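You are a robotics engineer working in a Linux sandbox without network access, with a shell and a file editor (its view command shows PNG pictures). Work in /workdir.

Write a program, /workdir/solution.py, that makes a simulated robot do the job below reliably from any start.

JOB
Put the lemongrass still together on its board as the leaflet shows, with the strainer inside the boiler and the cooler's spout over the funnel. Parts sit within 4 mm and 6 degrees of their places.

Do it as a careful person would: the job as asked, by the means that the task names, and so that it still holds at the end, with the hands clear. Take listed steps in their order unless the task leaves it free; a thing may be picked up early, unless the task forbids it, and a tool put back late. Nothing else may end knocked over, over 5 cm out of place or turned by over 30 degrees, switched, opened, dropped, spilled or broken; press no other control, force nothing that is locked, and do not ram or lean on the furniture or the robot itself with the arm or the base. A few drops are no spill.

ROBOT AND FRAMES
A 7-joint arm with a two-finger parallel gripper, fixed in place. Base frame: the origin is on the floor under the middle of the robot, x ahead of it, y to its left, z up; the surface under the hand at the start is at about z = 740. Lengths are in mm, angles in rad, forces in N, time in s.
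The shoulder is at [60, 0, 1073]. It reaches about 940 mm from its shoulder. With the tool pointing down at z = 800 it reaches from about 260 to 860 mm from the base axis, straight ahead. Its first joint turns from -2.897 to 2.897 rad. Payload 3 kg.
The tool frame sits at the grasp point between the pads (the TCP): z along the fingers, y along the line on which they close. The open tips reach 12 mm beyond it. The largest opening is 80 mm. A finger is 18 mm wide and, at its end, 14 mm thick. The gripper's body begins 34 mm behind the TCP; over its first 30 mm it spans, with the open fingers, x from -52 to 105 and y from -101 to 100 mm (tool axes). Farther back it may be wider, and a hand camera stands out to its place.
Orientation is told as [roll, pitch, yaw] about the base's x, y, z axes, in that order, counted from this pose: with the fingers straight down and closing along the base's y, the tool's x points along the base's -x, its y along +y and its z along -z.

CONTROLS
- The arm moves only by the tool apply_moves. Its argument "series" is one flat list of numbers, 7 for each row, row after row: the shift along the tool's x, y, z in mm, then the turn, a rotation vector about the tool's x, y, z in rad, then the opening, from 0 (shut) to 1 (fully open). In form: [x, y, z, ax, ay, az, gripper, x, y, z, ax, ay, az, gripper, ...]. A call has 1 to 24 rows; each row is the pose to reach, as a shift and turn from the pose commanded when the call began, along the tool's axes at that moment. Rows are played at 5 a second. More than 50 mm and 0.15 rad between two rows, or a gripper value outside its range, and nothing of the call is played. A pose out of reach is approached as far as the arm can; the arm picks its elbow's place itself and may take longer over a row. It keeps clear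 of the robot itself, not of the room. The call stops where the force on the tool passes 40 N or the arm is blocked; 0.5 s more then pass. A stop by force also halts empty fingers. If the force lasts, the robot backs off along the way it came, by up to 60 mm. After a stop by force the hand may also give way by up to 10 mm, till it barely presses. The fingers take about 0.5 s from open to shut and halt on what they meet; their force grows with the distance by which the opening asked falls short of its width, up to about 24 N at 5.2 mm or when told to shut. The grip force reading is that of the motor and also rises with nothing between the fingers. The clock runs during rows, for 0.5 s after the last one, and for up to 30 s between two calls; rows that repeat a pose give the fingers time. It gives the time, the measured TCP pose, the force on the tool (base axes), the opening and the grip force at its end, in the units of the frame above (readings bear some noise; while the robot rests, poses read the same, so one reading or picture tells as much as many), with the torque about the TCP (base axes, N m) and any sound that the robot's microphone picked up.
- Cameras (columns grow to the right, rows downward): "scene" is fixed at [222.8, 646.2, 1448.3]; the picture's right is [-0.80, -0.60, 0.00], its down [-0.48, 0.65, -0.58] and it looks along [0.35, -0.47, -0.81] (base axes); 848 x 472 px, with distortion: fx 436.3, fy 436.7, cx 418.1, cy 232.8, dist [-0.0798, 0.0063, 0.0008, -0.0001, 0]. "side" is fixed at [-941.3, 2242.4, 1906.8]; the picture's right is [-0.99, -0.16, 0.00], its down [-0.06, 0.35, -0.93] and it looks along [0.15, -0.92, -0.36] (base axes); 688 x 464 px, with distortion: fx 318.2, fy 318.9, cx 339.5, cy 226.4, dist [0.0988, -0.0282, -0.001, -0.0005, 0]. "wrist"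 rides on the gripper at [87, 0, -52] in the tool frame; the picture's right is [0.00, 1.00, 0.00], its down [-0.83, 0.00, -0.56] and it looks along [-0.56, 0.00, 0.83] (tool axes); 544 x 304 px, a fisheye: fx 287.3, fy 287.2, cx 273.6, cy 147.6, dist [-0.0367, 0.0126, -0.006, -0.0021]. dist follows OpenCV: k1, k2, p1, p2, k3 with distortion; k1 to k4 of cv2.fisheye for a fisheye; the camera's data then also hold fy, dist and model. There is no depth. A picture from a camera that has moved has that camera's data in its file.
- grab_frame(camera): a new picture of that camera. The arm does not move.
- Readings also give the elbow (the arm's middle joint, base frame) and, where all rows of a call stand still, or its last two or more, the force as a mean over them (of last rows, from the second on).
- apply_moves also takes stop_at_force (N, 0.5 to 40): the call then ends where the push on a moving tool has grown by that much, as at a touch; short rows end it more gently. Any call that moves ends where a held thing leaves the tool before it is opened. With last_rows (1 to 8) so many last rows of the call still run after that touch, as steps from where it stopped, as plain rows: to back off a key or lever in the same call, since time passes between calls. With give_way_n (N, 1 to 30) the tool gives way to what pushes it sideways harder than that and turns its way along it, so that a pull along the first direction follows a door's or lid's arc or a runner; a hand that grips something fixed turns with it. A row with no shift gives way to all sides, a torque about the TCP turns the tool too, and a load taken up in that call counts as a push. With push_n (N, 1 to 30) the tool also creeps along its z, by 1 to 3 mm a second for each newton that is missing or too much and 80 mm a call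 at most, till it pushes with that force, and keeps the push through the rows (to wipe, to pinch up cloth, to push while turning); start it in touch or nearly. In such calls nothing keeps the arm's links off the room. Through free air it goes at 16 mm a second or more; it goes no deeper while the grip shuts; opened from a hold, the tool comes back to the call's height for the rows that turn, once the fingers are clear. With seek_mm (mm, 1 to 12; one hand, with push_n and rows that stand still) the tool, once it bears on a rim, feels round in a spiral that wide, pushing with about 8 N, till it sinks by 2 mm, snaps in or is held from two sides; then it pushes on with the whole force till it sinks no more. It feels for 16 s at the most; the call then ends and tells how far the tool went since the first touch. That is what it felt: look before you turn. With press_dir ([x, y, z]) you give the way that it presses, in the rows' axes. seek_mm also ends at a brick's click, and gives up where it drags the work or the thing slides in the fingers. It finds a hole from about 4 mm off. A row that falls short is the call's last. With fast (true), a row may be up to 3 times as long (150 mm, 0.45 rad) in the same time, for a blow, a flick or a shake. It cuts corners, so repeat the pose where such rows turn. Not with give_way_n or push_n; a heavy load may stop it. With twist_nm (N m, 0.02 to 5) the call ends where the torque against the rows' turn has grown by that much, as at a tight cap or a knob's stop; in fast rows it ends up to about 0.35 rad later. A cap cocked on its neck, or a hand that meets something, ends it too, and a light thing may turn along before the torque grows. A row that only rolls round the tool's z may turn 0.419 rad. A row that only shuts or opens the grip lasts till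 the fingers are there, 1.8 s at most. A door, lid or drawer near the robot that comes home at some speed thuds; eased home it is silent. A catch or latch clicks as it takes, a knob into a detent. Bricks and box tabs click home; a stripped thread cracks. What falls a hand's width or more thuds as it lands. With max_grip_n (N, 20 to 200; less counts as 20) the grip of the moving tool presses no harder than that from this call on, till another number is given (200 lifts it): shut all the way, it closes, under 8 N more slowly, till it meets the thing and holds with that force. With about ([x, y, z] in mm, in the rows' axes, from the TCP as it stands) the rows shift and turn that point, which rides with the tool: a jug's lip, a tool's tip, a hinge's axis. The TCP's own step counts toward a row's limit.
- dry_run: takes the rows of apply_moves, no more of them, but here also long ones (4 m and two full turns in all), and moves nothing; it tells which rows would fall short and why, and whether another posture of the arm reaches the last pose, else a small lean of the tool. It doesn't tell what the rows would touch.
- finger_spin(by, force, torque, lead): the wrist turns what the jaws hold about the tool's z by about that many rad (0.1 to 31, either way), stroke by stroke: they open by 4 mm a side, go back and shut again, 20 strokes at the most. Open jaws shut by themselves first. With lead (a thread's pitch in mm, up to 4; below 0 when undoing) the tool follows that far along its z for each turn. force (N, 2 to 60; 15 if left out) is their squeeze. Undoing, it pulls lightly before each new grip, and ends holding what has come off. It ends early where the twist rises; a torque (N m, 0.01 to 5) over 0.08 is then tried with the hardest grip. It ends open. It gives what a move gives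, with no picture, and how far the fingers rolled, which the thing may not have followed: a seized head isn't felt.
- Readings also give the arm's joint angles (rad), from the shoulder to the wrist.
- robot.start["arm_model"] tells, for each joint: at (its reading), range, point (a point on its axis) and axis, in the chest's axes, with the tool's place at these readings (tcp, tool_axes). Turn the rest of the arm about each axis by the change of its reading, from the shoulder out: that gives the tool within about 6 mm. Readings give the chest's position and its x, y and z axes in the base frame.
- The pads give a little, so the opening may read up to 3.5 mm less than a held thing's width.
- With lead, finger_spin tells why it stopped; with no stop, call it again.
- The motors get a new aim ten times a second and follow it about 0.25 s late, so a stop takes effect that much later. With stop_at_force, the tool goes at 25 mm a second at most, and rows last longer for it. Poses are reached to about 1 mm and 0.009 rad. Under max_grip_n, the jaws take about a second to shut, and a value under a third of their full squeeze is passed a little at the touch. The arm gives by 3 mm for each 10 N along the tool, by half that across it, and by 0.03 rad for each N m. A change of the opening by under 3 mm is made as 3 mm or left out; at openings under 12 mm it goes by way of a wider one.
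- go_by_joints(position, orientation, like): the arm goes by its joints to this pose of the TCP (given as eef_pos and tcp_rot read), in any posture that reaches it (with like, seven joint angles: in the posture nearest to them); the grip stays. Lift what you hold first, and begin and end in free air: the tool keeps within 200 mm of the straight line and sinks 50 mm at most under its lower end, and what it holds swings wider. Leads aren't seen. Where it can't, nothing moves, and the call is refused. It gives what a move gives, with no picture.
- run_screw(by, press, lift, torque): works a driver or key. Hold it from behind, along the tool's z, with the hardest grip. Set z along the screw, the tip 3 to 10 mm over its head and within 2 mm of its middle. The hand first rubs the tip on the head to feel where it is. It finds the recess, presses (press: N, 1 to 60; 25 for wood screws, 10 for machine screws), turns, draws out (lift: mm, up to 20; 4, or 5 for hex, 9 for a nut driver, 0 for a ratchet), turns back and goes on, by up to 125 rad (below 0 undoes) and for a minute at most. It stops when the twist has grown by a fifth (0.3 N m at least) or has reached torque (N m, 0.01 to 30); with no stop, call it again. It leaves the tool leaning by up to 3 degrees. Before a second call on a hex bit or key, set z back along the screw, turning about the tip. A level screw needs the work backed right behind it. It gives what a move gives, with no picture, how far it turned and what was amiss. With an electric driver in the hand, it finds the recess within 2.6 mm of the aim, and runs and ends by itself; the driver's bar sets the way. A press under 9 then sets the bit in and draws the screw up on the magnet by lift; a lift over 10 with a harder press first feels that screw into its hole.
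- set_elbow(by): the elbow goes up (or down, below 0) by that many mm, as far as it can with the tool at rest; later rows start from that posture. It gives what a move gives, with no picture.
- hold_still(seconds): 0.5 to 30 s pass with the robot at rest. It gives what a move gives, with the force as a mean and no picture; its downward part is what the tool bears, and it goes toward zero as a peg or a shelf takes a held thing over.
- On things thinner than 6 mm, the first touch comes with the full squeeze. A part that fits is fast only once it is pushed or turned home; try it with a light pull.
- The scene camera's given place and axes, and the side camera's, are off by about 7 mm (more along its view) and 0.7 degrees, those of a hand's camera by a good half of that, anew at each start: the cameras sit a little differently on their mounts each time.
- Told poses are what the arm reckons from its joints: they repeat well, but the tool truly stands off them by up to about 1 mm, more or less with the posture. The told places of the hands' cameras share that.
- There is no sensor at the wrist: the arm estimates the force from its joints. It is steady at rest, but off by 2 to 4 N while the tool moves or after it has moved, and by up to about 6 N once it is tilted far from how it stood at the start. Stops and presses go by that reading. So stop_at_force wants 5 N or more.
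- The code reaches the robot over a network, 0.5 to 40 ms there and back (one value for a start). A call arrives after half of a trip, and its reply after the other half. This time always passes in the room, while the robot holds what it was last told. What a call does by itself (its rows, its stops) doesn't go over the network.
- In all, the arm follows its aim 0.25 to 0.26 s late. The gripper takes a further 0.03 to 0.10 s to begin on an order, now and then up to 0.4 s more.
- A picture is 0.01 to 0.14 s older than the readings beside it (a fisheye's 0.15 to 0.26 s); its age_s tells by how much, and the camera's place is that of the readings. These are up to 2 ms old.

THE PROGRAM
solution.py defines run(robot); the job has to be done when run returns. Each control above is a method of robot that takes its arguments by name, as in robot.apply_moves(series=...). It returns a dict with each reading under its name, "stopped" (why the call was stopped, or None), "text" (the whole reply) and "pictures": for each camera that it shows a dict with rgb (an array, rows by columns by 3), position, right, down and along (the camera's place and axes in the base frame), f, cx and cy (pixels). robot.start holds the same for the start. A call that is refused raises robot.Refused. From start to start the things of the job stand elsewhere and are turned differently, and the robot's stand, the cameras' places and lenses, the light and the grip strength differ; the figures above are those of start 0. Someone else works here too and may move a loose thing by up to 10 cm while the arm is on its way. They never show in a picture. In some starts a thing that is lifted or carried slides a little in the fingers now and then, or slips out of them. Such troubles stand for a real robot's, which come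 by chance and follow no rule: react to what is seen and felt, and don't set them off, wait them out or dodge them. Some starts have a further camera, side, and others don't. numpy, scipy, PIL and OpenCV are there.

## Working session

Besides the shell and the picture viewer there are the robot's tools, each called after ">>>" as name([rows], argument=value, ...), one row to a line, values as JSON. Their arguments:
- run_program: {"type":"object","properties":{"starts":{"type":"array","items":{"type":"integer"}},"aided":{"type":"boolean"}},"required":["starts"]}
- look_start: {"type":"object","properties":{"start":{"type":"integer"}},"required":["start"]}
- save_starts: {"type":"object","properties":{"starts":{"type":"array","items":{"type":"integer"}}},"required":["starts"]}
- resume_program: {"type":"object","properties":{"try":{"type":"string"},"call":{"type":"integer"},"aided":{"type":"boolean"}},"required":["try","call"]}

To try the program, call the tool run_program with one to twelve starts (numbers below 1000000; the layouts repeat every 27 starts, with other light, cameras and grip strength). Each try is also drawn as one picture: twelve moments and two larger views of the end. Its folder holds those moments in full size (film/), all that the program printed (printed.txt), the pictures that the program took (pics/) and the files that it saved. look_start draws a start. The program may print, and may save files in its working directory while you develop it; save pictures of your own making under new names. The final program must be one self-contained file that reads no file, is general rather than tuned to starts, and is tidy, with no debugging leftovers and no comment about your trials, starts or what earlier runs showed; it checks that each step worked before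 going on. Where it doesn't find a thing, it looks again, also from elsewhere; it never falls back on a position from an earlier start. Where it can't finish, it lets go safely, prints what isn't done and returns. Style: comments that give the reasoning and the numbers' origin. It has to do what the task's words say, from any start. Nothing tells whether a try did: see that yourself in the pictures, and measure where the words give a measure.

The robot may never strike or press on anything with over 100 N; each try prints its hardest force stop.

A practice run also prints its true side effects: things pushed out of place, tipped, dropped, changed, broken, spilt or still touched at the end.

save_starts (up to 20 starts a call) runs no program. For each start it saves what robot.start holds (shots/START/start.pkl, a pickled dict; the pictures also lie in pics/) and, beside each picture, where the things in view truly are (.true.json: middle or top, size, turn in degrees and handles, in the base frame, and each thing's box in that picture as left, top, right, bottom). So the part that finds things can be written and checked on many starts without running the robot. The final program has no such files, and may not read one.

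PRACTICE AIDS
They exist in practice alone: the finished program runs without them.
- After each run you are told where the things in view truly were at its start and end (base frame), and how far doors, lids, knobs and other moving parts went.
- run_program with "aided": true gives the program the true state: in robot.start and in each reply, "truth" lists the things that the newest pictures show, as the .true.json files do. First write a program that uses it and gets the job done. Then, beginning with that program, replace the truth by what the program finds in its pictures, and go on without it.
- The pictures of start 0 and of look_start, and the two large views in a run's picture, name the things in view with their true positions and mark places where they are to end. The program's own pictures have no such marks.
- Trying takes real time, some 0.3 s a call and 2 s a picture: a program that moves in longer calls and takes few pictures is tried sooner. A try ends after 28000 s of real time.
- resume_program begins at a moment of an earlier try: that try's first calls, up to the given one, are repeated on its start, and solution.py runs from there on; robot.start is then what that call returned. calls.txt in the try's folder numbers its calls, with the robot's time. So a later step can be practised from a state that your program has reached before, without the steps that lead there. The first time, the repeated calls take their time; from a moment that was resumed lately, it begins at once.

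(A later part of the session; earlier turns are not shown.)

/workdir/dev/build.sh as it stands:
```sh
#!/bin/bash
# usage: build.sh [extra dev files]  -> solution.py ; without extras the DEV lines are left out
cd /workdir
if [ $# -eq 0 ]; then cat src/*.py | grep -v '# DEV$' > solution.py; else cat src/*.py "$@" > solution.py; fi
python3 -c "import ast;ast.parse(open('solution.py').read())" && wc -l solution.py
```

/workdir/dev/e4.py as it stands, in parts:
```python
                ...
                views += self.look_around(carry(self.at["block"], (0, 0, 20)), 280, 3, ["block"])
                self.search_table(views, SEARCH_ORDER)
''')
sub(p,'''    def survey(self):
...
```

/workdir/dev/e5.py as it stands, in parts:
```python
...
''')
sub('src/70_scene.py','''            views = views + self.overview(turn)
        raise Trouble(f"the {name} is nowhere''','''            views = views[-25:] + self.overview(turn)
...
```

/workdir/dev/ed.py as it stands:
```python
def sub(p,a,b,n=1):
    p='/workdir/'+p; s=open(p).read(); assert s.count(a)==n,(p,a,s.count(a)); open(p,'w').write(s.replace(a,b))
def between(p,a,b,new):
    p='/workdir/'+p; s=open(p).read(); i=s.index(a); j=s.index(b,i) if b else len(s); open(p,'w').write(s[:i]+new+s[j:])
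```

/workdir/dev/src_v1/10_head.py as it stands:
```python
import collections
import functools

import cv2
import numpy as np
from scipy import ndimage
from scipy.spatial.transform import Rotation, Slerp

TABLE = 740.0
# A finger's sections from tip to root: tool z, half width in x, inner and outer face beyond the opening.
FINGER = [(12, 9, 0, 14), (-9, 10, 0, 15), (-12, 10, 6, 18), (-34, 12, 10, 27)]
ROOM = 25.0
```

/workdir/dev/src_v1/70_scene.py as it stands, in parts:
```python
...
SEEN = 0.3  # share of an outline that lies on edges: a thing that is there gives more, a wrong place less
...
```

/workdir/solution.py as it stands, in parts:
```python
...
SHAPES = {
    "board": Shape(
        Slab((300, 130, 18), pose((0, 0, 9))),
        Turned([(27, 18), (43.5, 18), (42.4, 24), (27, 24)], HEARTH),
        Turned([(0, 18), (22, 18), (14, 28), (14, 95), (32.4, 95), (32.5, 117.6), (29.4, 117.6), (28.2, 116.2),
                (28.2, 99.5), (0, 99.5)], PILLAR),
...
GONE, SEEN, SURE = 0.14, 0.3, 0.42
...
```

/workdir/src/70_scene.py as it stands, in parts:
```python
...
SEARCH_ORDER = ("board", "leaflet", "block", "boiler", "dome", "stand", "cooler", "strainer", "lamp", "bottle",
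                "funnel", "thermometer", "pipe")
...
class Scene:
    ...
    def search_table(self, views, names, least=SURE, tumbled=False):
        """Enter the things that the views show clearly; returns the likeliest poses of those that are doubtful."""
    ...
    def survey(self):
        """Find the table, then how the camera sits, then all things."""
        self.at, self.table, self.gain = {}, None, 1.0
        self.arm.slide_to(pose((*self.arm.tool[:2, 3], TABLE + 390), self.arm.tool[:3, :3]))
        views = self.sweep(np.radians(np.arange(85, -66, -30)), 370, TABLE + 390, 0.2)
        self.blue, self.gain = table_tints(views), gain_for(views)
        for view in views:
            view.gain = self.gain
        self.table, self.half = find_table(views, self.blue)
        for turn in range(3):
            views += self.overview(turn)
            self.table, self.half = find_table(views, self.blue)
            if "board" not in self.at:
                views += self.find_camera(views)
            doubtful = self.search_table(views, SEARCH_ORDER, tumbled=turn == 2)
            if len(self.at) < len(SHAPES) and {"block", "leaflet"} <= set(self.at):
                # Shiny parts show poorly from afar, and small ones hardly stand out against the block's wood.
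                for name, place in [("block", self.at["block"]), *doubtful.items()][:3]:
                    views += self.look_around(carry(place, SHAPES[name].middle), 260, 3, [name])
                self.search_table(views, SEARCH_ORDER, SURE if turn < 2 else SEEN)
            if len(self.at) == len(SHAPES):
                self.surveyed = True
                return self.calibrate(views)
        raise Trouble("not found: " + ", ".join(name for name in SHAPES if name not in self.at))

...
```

```bash
cd /workdir && cat src/80_job.py
```

```text
# ----------------------------------------------------------------------------
# The job.
# ----------------------------------------------------------------------------

HARD = 8.0       # a grip that costs more is worth an extra move to avoid
PATIENCE = 30    # moves and searches without a further part in place; taking the still apart and rebuilding it needs 20
SEATED = 2.5     # mm; the height at which a part bears is known to about 1 mm
# Where to try next when a part lands on a rim: the narrowest clearances are about 1.5 mm a side.
RETRIES = [(0, 0), (0, 0)] + [(r * np.cos(a), r * np.sin(a)) for r in (1.8, 3.5) for a in np.radians([0, 180, 60, 240, 120, 300])]


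class Job(Scene):
    def __init__(self, robot):
        super().__init__(robot)
        self.moves = collections.Counter()   # how often each part was taken
        self.pushes = collections.Counter()  # and how often it was pushed
        self.failed = []                     # tool poses at which something went wrong
        self.grip = self.origin = None       # how the held part was taken, and its pose then
        self.trail = []                      # the tool's poses on its way since

    def approach(self, name, grip):
        """Bring the open fingers round a part, looking twice on the way; False if it isn't there."""
        for back, span in (STANDOFF * 3 / 4, 8), (STANDOFF / 4, 4):
            view = self.look()
            if not self.locate(name, [view], span):
                return False
            self.notice([view])
            if self.lost:
                return False
            self.follow([straight(self.arm.tool, backed(self.at[name] @ grip.tool, back))])
        tool = self.at[name] @ grip.tool
        return self.arm.creep_to(tool, 4, 10) or apart(self.arm.tool, tool)[0] < 2.5

    def take(self, name, grip):
        arm, standoff = self.arm, backed(grip.place @ grip.tool, STANDOFF)
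        self.at[name] = grip.place
        self.travel(standoff, grip.opening)
        if self.approach(name, grip):
            arm.shut_on(grip.width)
        if arm.opening or not grip.width - 5 < arm.width < grip.width + 2:
            if not self.lost:
                self.failed.append(grip.place @ grip.tool)
                self.lose(name)
            arm.set_fingers(grip.opening)
            arm.slide_to(standoff, stride=10)
            raise Trouble(f"the {name} could not be taken: things are not where they were")
        # The fingers have drawn the part to their middle.
        band = min((band.frame for band in PARTS[name].holds if band.width == grip.width),
                   key=lambda frame: apart(self.at[name] @ frame, arm.tool)[0])
        aside = carry(inverse(arm.tool) @ self.at[name], band[:3, 3])[1]
        self.origin = shifted(self.at.pop(name), -aside * arm.tool[:3, 1])
        self.portrait = Portrait(self.look(), SHAPES[name], self.origin)
        self.held, self.grip, self.in_hand = name, grip, inverse(arm.tool) @ self.origin
        self.done.discard(name)
        self.faint.discard(name)
        self.moves[name] += 1
        self.trail = [shifted(arm.tool, UP * LIFT)]
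        self.follow([straight(arm.tool, self.trail[0])])
        self.watch()

    def watch(self):
        """Take a picture, and make sure that the held part is still well in the fingers."""
        if self.dropped():
            raise Trouble(f"the {self.held} left the fingers")
        view = self.look()
        self.check_hand(view)
        if apart(inverse(self.in_hand), self.grip.tool)[0] > 10:  # the pads are 20 mm long
            raise Trouble(f"the {self.held} has slid to the fingers' tips")
        return view

    def bring(self, goals, rise):
        """Carry the held part to above the goal that suits its grip best; returns that goal and a picture."""
        for _ in range(3):
            grip = inverse(self.in_hand)
            cost = strain(goals, grip, self.grip.opening, rise, self.obstacles(), self.failed)
            if not np.isfinite(cost.min()):
                raise Trouble(f"the {self.held} cannot be put down as it is held")
            goal = goals[np.argmin(cost + 0.4 * apart(goals @ grip, self.arm.tool)[1])]
            legs = self.way_to(shifted(goal, UP * rise) @ grip)
            self.trail += [tool for leg in legs for tool in leg]
            # An empty board may have been pushed aside meanwhile, so the first part goes ready for a touch.
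            self.follow(legs, **({} if self.done else {"stop_at_force": 12}))
            view = self.watch()
            if misfit(self.held, self.arm.tool @ self.in_hand, goal)[1] < 0.08:
                return goal, view
        raise Trouble(f"the {self.held} keeps swinging in the fingers")

    def dropped(self):
        return "left the tool" in (self.arm.stopped or "") or self.arm.width < max(self.grip.width - 7, 1)

    def shed(self):
        """Give up a part that has slipped.  The fingers may have caught a thinner piece of it; then it is set down."""
        arm, things = self.arm, self.obstacles()
        tools = shifted(arm.tool, np.outer(np.arange(0, -400, -3), UP))
        landing = np.argmax(riding_gaps(tools @ self.in_hand, skin_balls(self.held), things) < -2)
        self.lost[self.held], self.held = tools[landing] @ self.in_hand, None
        arm.set_fingers(0)
        if arm.width > 1.5:
            tight = np.minimum(arm_gaps(tools, things), riding_gaps(tools, finger_balls(self.grip.opening), things)) < 2
            arm.creep_to(tools[min(landing, max(np.argmax(tight) - 1, 0))], 2, 6)
            arm.set_fingers(self.grip.opening)
            arm.slide_to(tools[0], stride=10)

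    def lower(self, goal):
        """Lower the held part towards a goal until it bears; returns how far above the goal that was."""
        arm, tool = self.arm, goal @ inverse(self.in_hand)
        self.follow([straight(arm.tool, shifted(tool, UP * max(arm.tool[2, 3] - tool[2, 3], 6)))])
        if arm.creep_to(shifted(tool, UP * 5), 2.5, 6):
            arm.creep_to(shifted(tool, -UP * 12), 1, 6)
        if self.dropped():
            raise Trouble(f"the {self.held} left the fingers")
        if arm.tool[2, 3] - tool[2, 3] > SEATED:  # it may only have slid in the fingers
            self.check_hand(self.look())
        return (arm.tool @ self.in_hand)[2, 3] - goal[2, 3]

    def release(self, place, least=GONE):
        """Let go and look whether the part has stayed; one on the table is looked at again before it is taken."""
        name, self.held = self.held, None
        self.at[name] = place
        self.arm.set_fingers(self.grip.opening)
        self.follow([straight(self.arm.tool, backed(self.arm.tool, STANDOFF / 4))])
        self.follow([straight(self.arm.tool, backed(self.arm.tool, STANDOFF * 3 / 4))])
        if not self.locate(name, [self.look()], 4, least) or apart(self.at[name], place)[0] > 3:
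            self.lose(name)
            raise Trouble(f"the {name} did not stay where it was put")

    def aim(self, name):
        """A part's seat, drawn towards its place on the board so that small errors don't add up along a stack."""
        seat, ideal = seat_of(name, self.at), {"board": self.at["board"]}
        for other in PARTS:
            ideal[other] = seat_of(other, ideal)
        play = 0.0 if name in ("pipe", "thermometer") else 1.0
        return shifted(seat, np.clip((ideal[name] - seat)[:3, 3] / 2, -play, play) * (1, 1, 0))

    def put_in(self):
        name, rise = self.held, PARTS[self.held].rise
        goal, view = self.bring(spun(name, seat_of(name, self.at)), rise)
        for count, offset in enumerate(RETRIES):
            if count < 2:
                if count:
                    view = self.look()
                # The held part may hide most of a seat, so one that can't be made out gets a try all the same.
                seen = [self.locate(support, [view], 5, GONE if self.done else SEEN) for support in supports(name)]
                if not any(seen) and (count or not self.done):
                    raise Trouble(f"the {name}'s seat is not where it was")
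            seat = self.aim(name)
            goal = pose(seat[:3, 3] + (*offset, 0), (goal if is_round(name) else seat)[:3, :3])
            short = self.lower(goal)
            if short < -SEATED - 1:
                break  # it went past its seat, so it is not held as it was thought to be
            if short < min(PARTS[name].rim / 2, 10):  # a deep seat leaves room for a slide that was not seen
                self.release(goal, SEEN)
                return self.done.add(name)
            self.follow([straight(self.arm.tool, shifted(self.arm.tool, UP * 8))])
        raise Trouble(f"the {name} does not go in")

    def put_down(self, goals):
        goal, _ = self.bring(goals, ROOM)
        if self.lower(goal) > 2 * SEATED:
            raise Trouble(f"something is in the way under the {self.held}")
        self.release(goal)

    def put_back(self):
        """Return the held part to where it came from, by the way that has just proved clear."""
        self.failed += [self.arm.tool, self.origin @ inverse(self.in_hand)]
        distances, angles = apart(np.array(self.trail), self.arm.tool)
        self.trail = self.trail[:np.argmin(distances + 100 * angles) + 1]
        self.follow([np.array([self.arm.tool, *self.trail[::-1]])])
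        self.check_hand(self.look())
        level = carry(self.origin, SHAPES[self.held].skin)[:, 2].min()
        place = resting(self.held, self.trail[0] @ self.in_hand, level)
        self.lower(place)
        self.release(place)

    def free_hand(self):
        return self.shed() if self.dropped() else self.put_back()

    def finished_still(self):
        at = dict(self.at)
        for name in PARTS:
            at[name] = at[name] if name in self.done else seat_of(name, at)
        return at

    def awkwardness(self, name, spots):
        """How badly spots on the table suit a part: out of easy reach, near its edge, or near a thing or the finished still."""
        taken = [(other, place) for at in (self.at, self.finished_still()) for other, place in at.items()
                 if other != name]
        skins = np.vstack([carry(place, SHAPES[other].skin[::6])[:, :2] for other, place in taken])
        free = np.array([np.linalg.norm(skins - spot[:2], axis=1).min() for spot in spots]) - SHAPES[name].radius
        return (abs(np.linalg.norm(spots[:, :2], axis=1) - 560) / 100
                + 8 * np.exp(-free / 50) + 8 * np.exp(-self.inland(spots) / 50))

    def spare_places(self, name, attitudes=np.eye(3)[None]):
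        """Poses for a part on three free spots of the table."""
        lines = [np.arange(-h, h, 25) for h in self.half]
        spots = carry(self.table, np.stack(np.meshgrid(*lines, [0]), -1).reshape(-1, 3))
        cost = self.awkwardness(name, spots) + np.linalg.norm(spots - self.at[name][:3, 3], axis=1) / 300
        chosen = []
        for spot in spots[np.argsort(cost)]:
            if len(chosen) < 3 and all(np.linalg.norm(spot - other) > 90 for other in chosen):
                chosen.append(spot)
        places = pose(np.array(chosen))[:, None] @ SPINS
        places = places[:, :, None] @ pose(axes=attitudes) @ pose(-SHAPES[name].middle)
        return resting(name, places.reshape(-1, 4, 4), TABLE)

    def plan(self, name, goals, spare=9.0, without=(), for_seat=False):
        places = spun(name, self.at[name])
        return best_grip(name, places, goals, self.obstacles(name, *without), self.failed, spare, for_seat)

    def plan_aside(self, name):
        goals = self.spare_places(name)
        return self.plan(name, goals), goals

    def set_aside(self, name, grip, goals):
        if grip is NO_GRIP:
            raise Trouble(f"the {name} cannot be reached")
        self.take(name, grip)
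        self.put_down(goals)

    def fetch_early(self, todo):
        """Bring forward a part that the growing still would put out of reach; True if one was moved."""
        still = self.finished_still()
        for turn, name in enumerate(todo):
            at = {**self.others(name), **{other: still[other] for other in todo[:turn]}}
            later = [(SHAPES[other], at[other]) for other in at] + self.bounds()
            places = spun(name, self.at[name])
            if turn and self.moves[name] < 4 and best_grip(name, places, spun(name, still[name]), later, for_seat=True).cost > HARD:
                goals = self.as_it_lies(name)
                grip = self.plan(name, goals)
                if grip.cost + 2 < best_grip(name, places, goals, later, self.failed).cost:
                    self.take(name, grip)
                    self.put_down(goals)
                    return True
        return False

    def as_it_lies(self, name):
        """Poses on free spots with the lean that a part has now."""
        tilt = lean(self.at[name])
        return self.spare_places(name, about(1, np.array([tilt, -tilt])) if is_round(name) else self.at[name][None, :3, :3])

    def detours(self, name):
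        """Sets of poses in which a part may be put down on the way, and the cost of what then remains to be done."""
        tilt, standing = lean(self.at[name]), self.spare_places(name)
        yield standing, 3 if tilt > 0.1 else 1 + 2 * self.moves[name]
        if tilt > 0.1:  # it may be easier to stand it up from another spot, or turned another way
            after = best_grip(name, self.as_it_lies(name), standing, self.obstacles(name), self.failed)
            if after is not NO_GRIP:
                yield after.place[None], after.cost + 4
        if tilt > 2:  # the hand cannot turn it over in one go
            yield self.spare_places(name, about(1, np.radians([90, -90]))), 7

    def install(self, name):
        """Put a part in, or take a step towards that: stand it up, or clear the way to it."""
        if not is_round(name) or lean(self.at[name]) > 0.01:
            self.study(name)
        for spare in (9.0, 4.0):
            grip = self.plan(name, spun(name, seat_of(name, self.at)), spare, for_seat=True)
            cost, places = grip.cost, None
            for spots, rest in self.detours(name) if cost > HARD else ():
                aside = self.plan(name, spots, spare) if rest < cost else NO_GRIP
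                if aside.cost + rest < cost:
                    grip, cost, places = aside, aside.cost + rest, spots
            if grip is not NO_GRIP:
                self.take(name, grip)
                return self.put_in() if places is None else self.put_down(places)
        self.clear_way(name)

    def remove_one(self, names):
        """Set aside the first of some parts that can be taken and has not been moved too often; True if one was."""
        for name in names:
            grip, spots = self.plan_aside(name)
            if grip is not NO_GRIP and self.moves[name] < 3:
                self.set_aside(name, grip, spots)
                return True
        return False

    def clear_way(self, name):
        """Get at a part that cannot be taken: move its neighbours, push it clear, or take the still down far enough."""
        distances = {other: apart(self.at[other], self.at[name])[0] for other in set(PARTS) - self.done - {name}}
        loose = sorted(distances, key=distances.get)[:4]
        built = [other for other in reversed(PARTS) if other in self.done]
        places = np.vstack([self.spare_places(name), self.as_it_lies(name)])
        for gone in [[other] for other in loose] + [loose]:
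            if self.plan(name, places, 4.0, gone) is not NO_GRIP and self.remove_one(gone):
                return
        if self.pushes[name] < 2:
            self.nudge(name)
        if self.remove_one(other for other in loose if distances[other] < 120):  # to make room for a push
            return
        for count in range(1, len(built) + 1):
            if self.plan(name, places, 4.0, built[:count]) is not NO_GRIP:
                for other in built[:count]:
                    self.set_aside(other, *self.plan_aside(other))
                places = np.vstack([self.spare_places(name), self.as_it_lies(name)])
                return self.set_aside(name, self.plan(name, places, 4.0), places)
        self.nudge(name)
        self.lose(name)  # if nothing else, a closer look may show that it lies otherwise
        raise Trouble(f"the {name} cannot be reached")

    def nudge(self, name):
        """Sweep a part towards open table with the shut fingers, if there is room; it then has to be sought."""
        place, things = self.at[name], self.obstacles(name)
        middle = carry(place, filling(name).mean(0))
        level = carry(place, SHAPES[name].skin)[:, 2].min()
        strokes = [stroke for way in SPINS[:, :3, 0] if (stroke := self.stroke(name, middle, level, way, things))]
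        if not strokes:
            return
        _, start, end = min(strokes, key=lambda stroke: stroke[0])
        self.pushes[name] += 1
        self.lose(name)
        self.travel(backed(start, STANDOFF), 0.0)
        if self.arm.creep_to(start, 4, 8):
            self.arm.creep_to(end, 3, 8)
        self.arm.slide_to(backed(self.arm.tool, STANDOFF), stride=10)
        raise Trouble(f"the {name} had to be pushed clear")

    def stroke(self, name, middle, level, way, things):
        """The cost and the end poses of the best push of a part in one direction; None if there is none."""
        place, fingers = self.at[name], finger_balls(0)
        shifts = np.outer(np.arange(0, 101, 10), way)
        room = riding_gaps(shifted(place, shifts + 3 * UP), skin_balls(name), self.things(name))
        shifts = shifts[np.minimum.accumulate(room) > min(room[0], 3) - 1]
        offsets = carry(place, SHAPES[name].skin) - middle
        behind = (offsets @ -way)[abs(offsets @ np.cross(UP, way)) < 15].max() + 22  # the tips are 18 by 28 mm
        pitch, yaw = (a.ravel() for a in np.meshgrid(np.radians([0, 15, -15, 30, 45]), np.radians(np.arange(0, 360, 15))))
        axes = tool_axes(0 * pitch, pitch, yaw)
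        starts = pose(middle - behind * way - 8 * axes[:, :, 2], axes)
        starts[:, 2, 3] = level + 4 - (axes[:, 2] @ fingers[:, :3].T).min(1)
        cost, best = stretch(starts, 0), (np.inf,)
        for tools in starts, backed(starts, STANDOFF / 3), backed(starts, STANDOFF):
            among = things + [(SHAPES[name], place)]
            cost[np.minimum(arm_gaps(tools, among) - 3, riding_gaps(tools, fingers, among)) < 2] = np.inf
        gains = self.awkwardness(name, middle + shifts) - self.awkwardness(name, middle[None])
        for shift, gain in zip(shifts[1:], gains[1:]):
            ends = shifted(starts, shift + 10 * way)
            for tools in ends, backed(ends, STANDOFF / 2):
                fair = np.isfinite(cost)
                tight = np.minimum(arm_gaps(tools[fair], things) - 3, riding_gaps(tools[fair], fingers, things)) < 2
                cost[fair] += np.where(tight | (posture(tools[fair]).spare < 0), np.inf, 0)
            k = cost.argmin()
            total = gain + cost[k] / 4
            if np.linalg.norm(shift) > 25 and total < best[0]:
                best = total, starts[k], ends[k]
        return best if np.isfinite(best[0]) else None

    def seated(self, name):
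        """Whether a part is in its place; a fit to a few pictures is good to about 1.5 mm and 2 degrees."""
        if not all(other in self.at and (other in self.done or other == "board") for other in supports(name)):
            return False
        place, seat = self.at[name], seat_of(name, self.at)
        distance, angle = misfit(name, place, seat)
        if name == "thermometer":
            # It stands upright on its tip, or leans on its socket's rim by 6 to 10 degrees.  Its dial is
            # then 4 mm aside instead of 1 mm at most, and that shows more surely than the angle.
            aside = np.linalg.norm((carry(place, (0, 0, 27)) - seat[:3, 3])[:2])
            return distance < 6 and aside + 0.3 * np.degrees(angle) < 5
        return distance < 3.8 and angle < np.radians(5.5)

    def inspect(self):
        """Look at the still from all round; what is not in its place no longer counts as done."""
        top = max(self.at[name][2, 3] for name in self.done | {"board"})
        views = self.look_around(np.append(self.at["board"][:2, 3], (top + TABLE) / 2 + 20), 290, 5, list(self.at))
        before = self.at["board"]
        if not self.locate("board", views, 12):
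            self.lose("board")
            return views
        for name in self.done:
            self.at[name] = self.at["board"] @ inverse(before) @ self.at[name]
        sound = set()  # what carries a part that is unmoved is in its place too, however little of it shows
        for name in reversed(PARTS):
            if name in self.done and (name in sound or self.examine(name, views) and self.seated(name)):
                sound.update((name, *supports(name)))
        for name in PARTS:
            if name in self.done - sound and not self.seated(name):
                self.done.discard(name)
        return views

    def recover(self):
        """After trouble: free the hand, find what has gone, and see whether the still has suffered."""
        if self.held:
            self.free_hand()
        views = self.overview(0)
        self.notice(views)
        if self.done and "board" in self.at:
            views += self.inspect()
        while self.lost:
            name = min(self.lost, key=SEARCH_ORDER.index)
            last, fits = self.lost[name], name in PARTS and all(other in self.at for other in supports(name))
            self.seek(name, views, [last, seat_of(name, self.at)] if fits else [last])
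            if name == "board" and self.done:
                for part in self.done:
                    self.at[part] = self.at["board"] @ inverse(last) @ self.at[part]
                self.inspect()
        for name in PARTS:  # it may have fallen into its place
            if name not in self.done and self.seated(name):
                self.done.add(name)

    def uppermost(self, name):
        """The last of the parts that keep a part from going in or out, or None."""
        top = None
        while name in UNDER:
            name = UNDER[name]
            if apart(self.at[name], seat_of(name, self.at))[0] < 25:
                top = name
        return top

    def step(self):
        """Do the next thing that the leaflet asks for, or that has to come before it."""
        todo = [name for name in PARTS if name not in self.done]
        if top := self.uppermost(todo[0]):
            self.set_aside(top, *self.plan_aside(top))
        elif not self.fetch_early(todo):
            self.install(todo[0])

    def build(self):
        """Work until the still is seen to be whole, or until no more headway is made."""
        troubled, most, fruitless = False, 0, 0
        while fruitless < PATIENCE:
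            try:
                if not self.surveyed:
                    self.survey()
                elif troubled or self.lost:
                    self.recover()
                elif len(self.done) < len(PARTS):
                    self.step()
                else:
                    self.inspect()
                    if len(self.done) == len(PARTS) and not self.lost:
                        return True
                troubled = False
            except Exception as trouble:  # a refused call or a fit that breaks down has the same remedy: a fresh look
                print(f"Looking again: {trouble}.")
                self.note(trouble)  # DEV
                troubled = True
            most, fruitless = max(most, len(self.done)), 0 if len(self.done) > most else fruitless + 1
        return False

    def withdraw(self):
        """Leave the hand empty and clear of everything; what fails is tried once more, in a plainer way."""
        for let_go in self.free_hand, self.shed:
            try:
                if self.held:
                    let_go()
                return self.stand_back()
            except Exception as trouble:
                print(f"While withdrawing: {trouble}.")


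def run(robot):
    job = Job(robot)
    finished = job.build()
    job.withdraw()
    missing = [name for name in PARTS if name not in job.done]
    if finished:
        print("The still is put together.")
    else:
        print("Not done: " + (", ".join(missing) + " not in place." if missing else "the last check of the still."))
```

```bash
cd /workdir && cat src/10_head.py src/30_parts.py src/45_find.py
```

```text
"""Put the lemongrass still together on its board.

The wrist camera finds every thing by fitting its known shape to the edges in a few pictures.
Each part is taken, carried low over the table, lined up with its seat in one picture that
shows both, and lowered until it bears.  Whatever has moved or fallen is sought and taken anew.
"""

import collections
import functools
import itertools

import cv2
import numpy as np
from scipy import ndimage
from scipy.spatial.transform import Rotation, Slerp

TABLE = 740.0  # height of the table's top
# A finger's sections from tip to root: tool z, half width in x, inner and outer face beyond the opening.
FINGER = [(12, 9, 0, 14), (-9, 10, 0, 15), (-12, 10, 6, 18), (-34, 12, 10, 27)]

# ----------------------------------------------------------------------------
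# The kit.  Outlines are (radius, height), measured on the parts from pictures.
# ----------------------------------------------------------------------------

HEARTH, PILLAR, COASTER = -85.0, 40.0, 112.0  # along the board: steel ring, cooler's cup, brass ring
LEG, SOCKET = 62.5, -40.7                     # along the pipe: its legs, the thermometer's socket
HOLE_FLOOR = 4.0                              # the drilled block's holes end this far above the table
HOLES = {"pipe": (0, 40), "thermometer": (40, -35), "funnel": (-40, -35)}  # where on the block they are
SHEET = pose((0, -29, 133), about(0, np.radians(63)))  # the leaflet leans back on a prop

SHAPES = {
    "board": Shape(
        Slab((300, 130, 18), pose((0, 0, 9))),
        Turned([(27, 18), (43.5, 18), (42.4, 24), (27, 24)], HEARTH),
        Turned([(0, 18), (22, 18), (14, 28), (14, 95), (32.4, 95), (32.5, 117.6), (29.4, 117.6), (28.2, 116.2),
                (28.2, 99.5), (0, 99.5)], PILLAR),
        Turned([(21.5, 18), (25, 18), (25, 23), (21.5, 23)], COASTER)),
    "lamp": Shape(Turned([(0, 0), (24.7, 0), (24.8, 20.3), (19, 23.6), (9, 23.6), (9, 28.5), (3, 28.5), (3, 35), (0, 35)])),
    "stand": Shape(Turned([(45, 0), (48, 0), (48, 48), (45, 48)])),
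    "boiler": Shape(Turned([(0, 0), (40.8, 0), (52.3, 11.5), (56, 27.8), (51.3, 43.3), (45, 50), (30, 57.6), (34, 57.6),
                            (34, 61.6), (27.6, 61.6), (27.5, 80), (24.5, 80), (24.5, 3), (0, 3)])),
    "strainer": Shape(Turned([(0, 0), (20, 0), (22.5, 3), (22.5, 39.5), (27, 39.5), (27, 42), (6, 42), (6, 62),
                              (0, 62)])),
    "dome": Shape(Turned([(0, 0), (33, 0), (32.6, 19), (38.5, 26.8), (41.2, 38), (37.4, 48.5), (26.4, 56.5), (12, 62.8),
                          (12, 82), (8.5, 82), (6.7, 80), (6.7, 66), (0, 66)])),
    "bottle": Shape(Turned([(0, 0), (19.5, 0), (19.5, 32.7), (17, 37.6), (14, 39.7), (9.3, 40.7), (9.5, 58), (6.4, 58),
                            (5.5, 56.5), (5.5, 30), (0, 30)])),
    "funnel": Shape(Turned([(0, 0), (3.6, 0), (3.6, 13), (20, 28), (20, 37), (16.8, 37), (16.8, 28), (6.5, 18),
                            (0, 18)])),
    "cooler": Shape(Turned([(0, 0), (26.8, 0), (26.8, 84), (24, 88.5), (12, 88.5), (12, 103), (8.5, 103), (6.8, 101),
                            (6.8, 88), (0, 88)]),
                    Tube([(26, 13), (68, 11), (72, 5)], 2.5)),
    "pipe": Shape(Tube([(-LEG, 0), (-LEG, 31.4), (-60, 37.4), (-54, 40), (54, 34.5), (60, 32), (LEG, 26), (LEG, 0)], 5.7),
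                  Turned([(0, 34.5), (8, 34.5), (8, 58.4), (4.8, 58.4), (3.8, 57), (3.8, 44), (0, 44)], SOCKET)),
    "thermometer": Shape(Turned([(0, 0), (2.6, 0), (2.6, 20), (18, 20), (18, 32), (0, 32)])),
    "block": Shape(Slab((190, 130, 17), pose((0, 0, 8.5)))),
    "leaflet": Shape(Slab((420, 297, 2), SHEET), Backing((410, 290, 180), SHEET @ pose((0, 0, -92)))),
}


# Where the fingers may take a part: a short round band's frame, its width, what it costs extra,
# and whether the part is then held exactly enough to be put in.
Hold = collections.namedtuple("Hold", "frame width worse exact")


def hold(height, width, worse=0.0, x=0.0, y=0.0, tilt=0.0, exact=True):
    return Hold(pose((x, y, height), about(1, tilt)), width, worse, exact)


# on: what the part rests on.  seat: where its foot is in that thing's frame.
# rim: how far above its seat it stands if it (or the cooler's spout) lands on the seat's edge.
# rise: how far above its seat it is clear of all that it enters, with some 12 mm to spare.
# round: whether any turn about its axis is as good.
Part = collections.namedtuple("Part", "on seat rim rise round holds")
PARTS = {  # in the leaflet's order
    "lamp": Part("board", (HEARTH, 0, 18), 6, 20, True, [hold(15, 49.5)]),
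    "stand": Part("board", (HEARTH, 0, 18), 6, 48, True, [hold(40, 3, y=46.5), hold(40, 3, y=-46.5)]),
    "boiler": Part("stand", (0, 0, 41), 7, 22, True, [hold(72, 55)]),
    "strainer": Part("boiler", (0, 0, 40), 40, 53, True, [hold(53, 12), hold(25, 45, 2)]),
    "dome": Part("boiler", (0, 0, 62), 18, 53, True, [hold(73.5, 24), hold(10, 65.5, 2)]),
    "bottle": Part("board", (COASTER, 0, 18), 5, 20, True, [hold(52, 19), hold(26, 39, 2)]),
    "funnel": Part("bottle", (0, 0, 43), 15, 28, True, [hold(33, 40), hold(6, 7.2, 2)]),
    "cooler": Part("board", (PILLAR, 0, 100), 6, 30, False, [hold(74, 53.6), hold(96.5, 24, 2), hold(50, 53.6, 2)]),
    # The pads line the pipe's tube up; held by its socket, each degree would put the far leg 1.8 mm off.
    "pipe": Part("dome", (LEG, 0, 68), 14, 27, False,
                 [hold(37.2, 11.4, tilt=np.pi / 2), hold(56.5, 16, 2, x=SOCKET, exact=False)]),
    "thermometer": Part("pipe", (SOCKET, 0, 46), 12, 25, True, [hold(26, 36), hold(9, 5.2, 2)]),
}
# The part that has to come off before this one can go in or out.
UNDER = {"lamp": "stand", "stand": "boiler", "boiler": "strainer", "strainer": "dome", "dome": "pipe",
         "bottle": "funnel", "funnel": "cooler", "cooler": "pipe", "pipe": "thermometer"}


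def is_round(name):
    return name in PARTS and PARTS[name].round


def supports(name):
    return ("dome", "cooler") if name == "pipe" else (PARTS[name].on,)


def seat_of(name, at):
    """Where a part belongs, given where the things under it are."""
    part = PARTS[name]
    if name == "pipe":  # its legs share out whatever the two necks are off
        dome, cooler = carry(at["dome"], (0, 0, part.seat[2])), carry(at["cooler"], (0, 0, 89))
        return upright(*(dome + cooler) / 2, np.arctan2(*(cooler - dome)[1::-1]))
    return upright(*carry(at[part.on], part.seat), heading(at["board"]))


def misfit(name, place, goal):
    """Distance and angle between two poses of a part, leaving aside a round part's spin."""
    distance, angle = apart(place, goal)
    return distance, lean(inverse(goal) @ place) if is_round(name) else angle

# ----------------------------------------------------------------------------
# Finding things: patches that are not background propose places, edges confirm them.
# ----------------------------------------------------------------------------

# Middle and spread of the backgrounds' tints, counted from the table's, which takes out the light's colour.
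BLUE = (0.0, 0.0, -0.05), (0.06, 0.03, 0.3)
WOOD = (-0.86, -0.03, -0.14), (0.16, 0.025, 0.16)
WOODEN = ("board", "block")
CELL = 5.0
HALF_TURNS = pose(axes=about(2, np.array([0, np.pi])))
# Shares of an outline that lie on edges.  A thing in its place gives 0.45 to 0.85, another thing
# about 0.25, and the bare table under 0.1.
GONE, SEEN, SURE = 0.14, 0.3, 0.42
BETTER = 0.1  # by this much a new pose has to fit better than the known one to be believed


def table_tints(views):
    """The table is the bluest large surface in view."""
    tints = np.vstack([view.tints()[view.free > 0][::7] for view in views])
    return np.median(tints[tints[:, 0] > np.percentile(tints[:, 0], 92) - 0.12], axis=0)


def likeness(tints, surface):
    """Per pixel, 1 within two spreads of a surface's tints, fading to 0 at three."""
    middle, spread = np.float32(surface)
    return np.clip(3 - np.linalg.norm((tints - middle) / spread, axis=-1), 0, 1).astype(np.float16)


def in_sunlight(blue):
    """The table's tints in a patch of sun: nearly twice as bright, and about half way to white."""
    return (-0.4 * blue[0], 0.0, 0.58), (0.14 * blue[0], 0.03, 0.12)


def covered(view, at):
    """1 where the picture shows one of these things."""
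    mask = np.zeros(view.free.shape, np.uint8)
    for name, place in at.items():
        cv2.fillConvexPoly(mask, cv2.convexHull(view.project(carry(place, SHAPES[name].skin)).astype(np.int32)), 1)
    return cv2.dilate(mask, np.ones((5, 5), np.uint8)).astype(np.float32)


@functools.cache
def filling(name):
    """Points spread through a thing."""
    shape = SHAPES[name]
    points = np.random.default_rng(0).uniform(shape.skin.min(0), shape.skin.max(0), (60000, 3))
    return points[shape.distance(points) < 0]


def overlap(name, place, at):
    """The share of a thing that a pose would put well inside other things."""
    points = carry(place, filling(name)[:200])
    return sum(np.mean(SHAPES[other].distance(carry(inverse(at[other]), points)) < -2) for other in at)


def near(name, place, spots, distance):
    return any(np.linalg.norm(carry(place, SHAPES[name].middle) - spot) < distance for spot in spots)


def resting(name, places, level):
    """Poses raised or lowered until the thing touches a level."""
    lowest = (places[..., 2, :3] @ SHAPES[name].skin.T).min(-1) + places[..., 2, 3]
    return shifted(places, np.multiply.outer(level - lowest, UP))


def stances(name, lying):
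    """For each way in which a thing may stand or lie on a level, its poses as it is turned round."""
    if not lying:
        return [pose(axes=about(2, np.radians(np.arange(0, 360, 360 if is_round(name) else 6))))]
    # The cooler may lie on any side, the pipe on two; the pipe is thin, so it is turned in finer steps.
    tilts = np.radians(np.arange(15, 181, 15) if is_round(name) else [75, 90, 105])
    rolls = np.radians({"cooler": np.arange(0, 360, 45), "pipe": [90, 270]}.get(name, [0]))
    turns = about(2, np.radians(np.arange(0, 360, 6 if name == "pipe" else 15)))
    attitudes = (turns @ about(1, tilt) @ about(2, roll) for tilt, roll in itertools.product(tilts, rolls))
    return [resting(name, pose(-axes @ SHAPES[name].middle, axes), 0.0) for axes in attitudes]


def relief(name, stance, layers, half):
    """Cells (x, y, layer) of a thing's upper surface, and cells as high in a band round it."""
    cells = np.rint(carry(stance, filling(name)) / CELL - [0, 0, 0.5]).astype(int) + [half, half, 0]
    top = np.full((2 * half + 1, 2 * half + 1), -1, np.float32)
    np.maximum.at(top, tuple(cells[:, :2].T), cells[:, 2].clip(0))
    band = np.where(cv2.dilate(top, np.ones((3, 3))) < 0, cv2.dilate(top, np.ones((7, 7))), -1)
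    for heights in (top, band):
        places = np.argwhere((heights >= 0) & (heights < layers))
        places = np.random.default_rng(0).permutation(places)[:100]
        yield np.column_stack([places, heights[tuple(places.T)].astype(int)])


class Space:
    """Cells of the room over a rectangle of the table, and where they fall in some views."""

    def __init__(self, views, blue, frame, half, height):
        self.frame, self.views = frame, views
        lines = [np.arange(0, height + 1, CELL)] + [np.arange(-h, h + 1, CELL) for h in half]
        self.cells = carry(frame, np.stack(np.meshgrid(*lines, indexing="ij"), -1)[..., [1, 2, 0]])
        self.seen = []  # kept in short numbers, since there are a million cells
        for view in views:
            pixels = np.vstack([view.project(layer.reshape(-1, 3)).astype(np.float16) for layer in self.cells])
            inside, tints = np.flatnonzero(sample(view.free, pixels) > 0.99).astype(np.int32), view.tints() - blue
            table = np.maximum(likeness(tints, BLUE), likeness(tints, in_sunlight(blue)))
            self.seen.append((inside, pixels[inside], table, likeness(tints, WOOD)))

    def bare(self, at):
        """For each cell, the share of the views in which it shows the table or the known things' wood."""
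        sums = np.zeros((self.cells[..., 0].size, 2), np.float32)
        for view, (inside, pixels, table, wood) in zip(self.views, self.seen):
            counts = 1 - covered(view, {name: at[name] for name in at if name not in WOODEN})
            bare = np.maximum(table, wood * covered(view, {name: at[name] for name in at if name in WOODEN}))
            sums[inside] += sample(np.dstack([bare * counts, counts]), pixels)
        return ((sums[:, 0] + 0.3) / (sums[:, 1] + 0.5)).reshape(self.cells.shape[:3])

    def propose(self, name, ways, at):
        """Scores and poses, the best first: where a thing's top hides the background and its surroundings don't."""
        half = int(np.linalg.norm(SHAPES[name].skin, axis=1).max() / CELL) + 12
        filled = 1 - np.pad(self.bare(at), ((0, 0), (half, half), (half, half)), mode="edge")
        rows, columns = self.cells.shape[1:3]
        found, middles = [], [carry(at[other], SHAPES[other].middle) for other in at if other in PARTS]
        for turns in ways:
            score = np.zeros((len(turns), rows, columns), np.float32)
            for k, stance in enumerate(turns):
                for cells, weight in zip(relief(name, stance, len(filled), half), (1.0, -0.8)):
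                    score[k] += weight / len(cells) * sum(filled[z, x:x + rows, y:y + columns] for x, y, z in cells)
            peaks = (score == ndimage.maximum_filter(score, 5, mode=("wrap", "nearest", "nearest"))) & (score > 0.1)
            found += [(score[k, x, y], (0, x, y), turns[k]) for k, x, y in np.argwhere(peaks)]
        for score, cell, stance in sorted(found, key=lambda entry: -entry[0]):
            place = pose(self.cells[cell], self.frame[:3, :3]) @ stance
            if overlap(name, place, at) < 0.25 and not near(name, place, middles, 25):  # nor in another's hollow
                yield score, place


def find_table(views, blue):
    """The table top's frame (x along it, y away from the robot) and half its length and depth."""
    space = Space(views, blue, upright(400, 0, TABLE), (1000, 1300), 0)
    labels, _ = ndimage.label(ndimage.binary_opening(space.bare({})[0] > 0.62, iterations=2))
    top = space.cells[0, labels == np.bincount(labels[labels > 0]).argmax(), :2]
    middle, size, angle = cv2.minAreaRect(top.astype(np.float32))
    yaw = np.radians(angle) + np.pi / 2 * (size[1] > size[0])
    yaw += np.pi * (np.dot(middle, [-np.sin(yaw), np.cos(yaw)]) < 0)
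    return upright(*middle, TABLE, yaw), np.array([max(size), min(size)]) / 2


def clearest(views, name, place, others, least=0.0):
    """Up to four views that show most of a thing's outline, and at least that share of the thing."""
    points = carry(place, SHAPES[name].skin[::10])
    shares = [np.mean(sample(view.free, view.project(points)) > 0.99) for view in views]
    sizes = [share / np.linalg.norm(points.mean(0) - view.camera[:3, 3]) for share, view in zip(shares, views)]
    views = [views[k] for k in np.argsort(sizes)[-7:] if shares[k] > least]
    counts = [len(view.outline(SHAPES[name], place, others, pitch=6.0)[0]) for view in views]
    best = np.argsort(counts)[-4:]
    return [views[k] for k in best] if sum(counts[k] for k in best) > 12 + 6 * len(best) else []  # not mere slivers


def confirm(name, guess, views, at, tumbled):
    """Fit a rough pose to the edges; returns the score and the pose."""
    shape, others = SHAPES[name], [(SHAPES[other], at[other]) for other in at]
    views = clearest(views, name, guess, others)
    if not views:
        return 0.0, guess
    span = 24 if name == "leaflet" else 12
    place, _ = slide(shape, guess, views, span, span / 8, others)
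    tipping = 0.15 * tumbled
    freedom = [4, 4, 4 * (name in PARTS), tipping, tipping, 0.15 * (tumbled or not is_round(name))]
    place, score = fit(shape, place, views, freedom, others, reaches=(6, 4, 3, 2, 1.5))
    return score * (overlap(name, place, at) < 0.15 and carry(place, shape.skin)[:, 2].min() > TABLE - 5), place


def best_fit(name, guesses, views, at):
    return max((confirm(name, guess, views, at, True) for guess in guesses), key=lambda entry: entry[0])


def settled(name, place, at):
    """A fitted pose without the small errors that the table and a flat foot rule out."""
    if name == "stand" and lean(place) > 2:  # a ring fits as well upside down, and is too squat to land so
        place = place @ pose(2 * SHAPES[name].middle, about(0, np.pi))
    if lean(place) < 0.06:
        place = upright(*place[:3, 3], heading(place))
    down = resting(name, place, TABLE)
    if name not in PARTS or place[2, 3] - down[2, 3] > 10:
        return place
    if "block" in at and overlap(name, down, {"block": at["block"]}) and lean(place) == 0:
        return shifted(down, UP * HOLE_FLOOR)
    on_wood = overlap(name, down, {wood: at[wood] for wood in WOODEN if wood in at})
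    return place if on_wood or place[2, 3] - down[2, 3] > 6 else down


def askew(name, place):
    """A pose and others that are tipped from it by twice as much as a fit can make up for."""
    steps = (0, -0.15, 0.15)
    turns = itertools.product(steps, steps, [0] if is_round(name) else steps)
    if name not in PARTS:  # these stand flat, and are so long that a small turn carries their ends far
        turns = [(0, 0, 0.05 * k) for k in range(-2, 3)]
    return [nudged(place, np.array([0, 0, 0, *spin]), carry(place, SHAPES[name].middle)) for spin in turns]


def lookalikes(name, place):
    """Other poses of a part that share much of a pose's outline: end over end about its widest band."""
    points = filling(name)
    waist = np.average(points[:, 2], weights=(points[:, :2] ** 2).sum(1))
    flipped = place @ pose((0, 0, 2 * waist), about(0, np.pi))
    return [flipped, place @ HALF_TURNS[1], flipped @ HALF_TURNS[1]] if name == "pipe" else [flipped]


def in_holes(name, at):
    """The poses in which a part could stand in the drilled block, whose outline is the same turned round."""
    if name not in HOLES or "block" not in at:
        return []
    ways = HALF_TURNS[:1 if is_round(name) else 2]
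    return [at["block"] @ block @ pose((*HOLES[name], HOLE_FLOOR)) @ way for block in HALF_TURNS for way in ways]


def in_place(name, place, views, at, least=0.0):
    """The score and pose of a fit that may hardly move; NaN if too little of the thing is in view."""
    others = [(SHAPES[other], at[other]) for other in at]
    views = clearest(views, name, place, others, least)
    return fit(SHAPES[name], place, views, [1, 1, 0, 0, 0, 0], others, reaches=(3, 2, 1.5))[::-1] if views else (np.nan, place)


def find(name, space, at, tumbled=False, guesses=(), barred=()):
    """The score and pose of a thing's best fit among some guesses and the places that a space proposes.

    barred: spots that have been looked at closely before.
    """
    def merit(entry):
        return entry[1] * (1 + entry[0])

    guesses = [(0.7, guess) for guess in guesses]
    for lying in range(1 + tumbled):  # apart, since the many ways of lying would crowd out the one of standing
        ways = stances(name, lying)
        ways += [shifted(turns, 18 * UP) for turns in ways if tumbled]  # on the board or the block
        proposed = (entry for entry in space.propose(name, ways, at) if not near(name, entry[1], barred, 40))
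        guesses += itertools.islice(proposed, 40 if lying else 8 + 6 * tumbled)
    fits = [(likely, *confirm(name, guess, space.views, at, tumbled)) for likely, guess in guesses]
    # Copper and brass hardly stand out against the block's wood, so its holes are tried as they are.
    fits += [(0.7, *found) for place in in_holes(name, at) if (found := in_place(name, place, space.views, at))[0] > SURE]
    if tumbled:  # with all six ways free, one fit seldom goes the whole way
        fits += [(likely, *confirm(name, guess, space.views, at, True)) for likely, _, place in sorted(fits, key=merit)[-3:]
                 for guess in (place, shifted(place, 18 * UP), *lookalikes(name, place))]
    elif name not in PARTS:
        fits += [(likely, *confirm(name, guess, space.views, at, False)) for likely, _, place in sorted(fits, key=merit)[-3:]
                 for guess in askew(name, place)]
    return max(fits, key=merit, default=(0, 0.0, None))[1:]
```

```bash
cd /workdir/dev && python3 - <<'EOF'
from ed import *
sub('src/70_scene.py', """                self.search_table(views, SEARCH_ORDER)
            if len(self.at) == len(SHAPES):""", """                self.search_table(views, SEARCH_ORDER, SURE if turn < 2 else SEEN)
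            if len(self.at) == len(SHAPES):""")
EOF
cd /workdir && dev/build.sh && grep -n -i "DEV\b\|truth\|open(\|pickle\|trial\|start [0-9]\|earlier run\|print(" solution.py | head -20; python3 -m pyflakes solution.py 2>&1 | head; awk 'length>130' solution.py | wc -l
```

```text
1976 solution.py
1952:                print(f"Looking again: {trouble}.")
1965:                print(f"While withdrawing: {trouble}.")
1974:        print("The still is put together.")
1976:        print("Not done: " + (", ".join(missing) + " not in place." if missing else "the last check of the still."))
python3.13: No module named pyflakes
1
```

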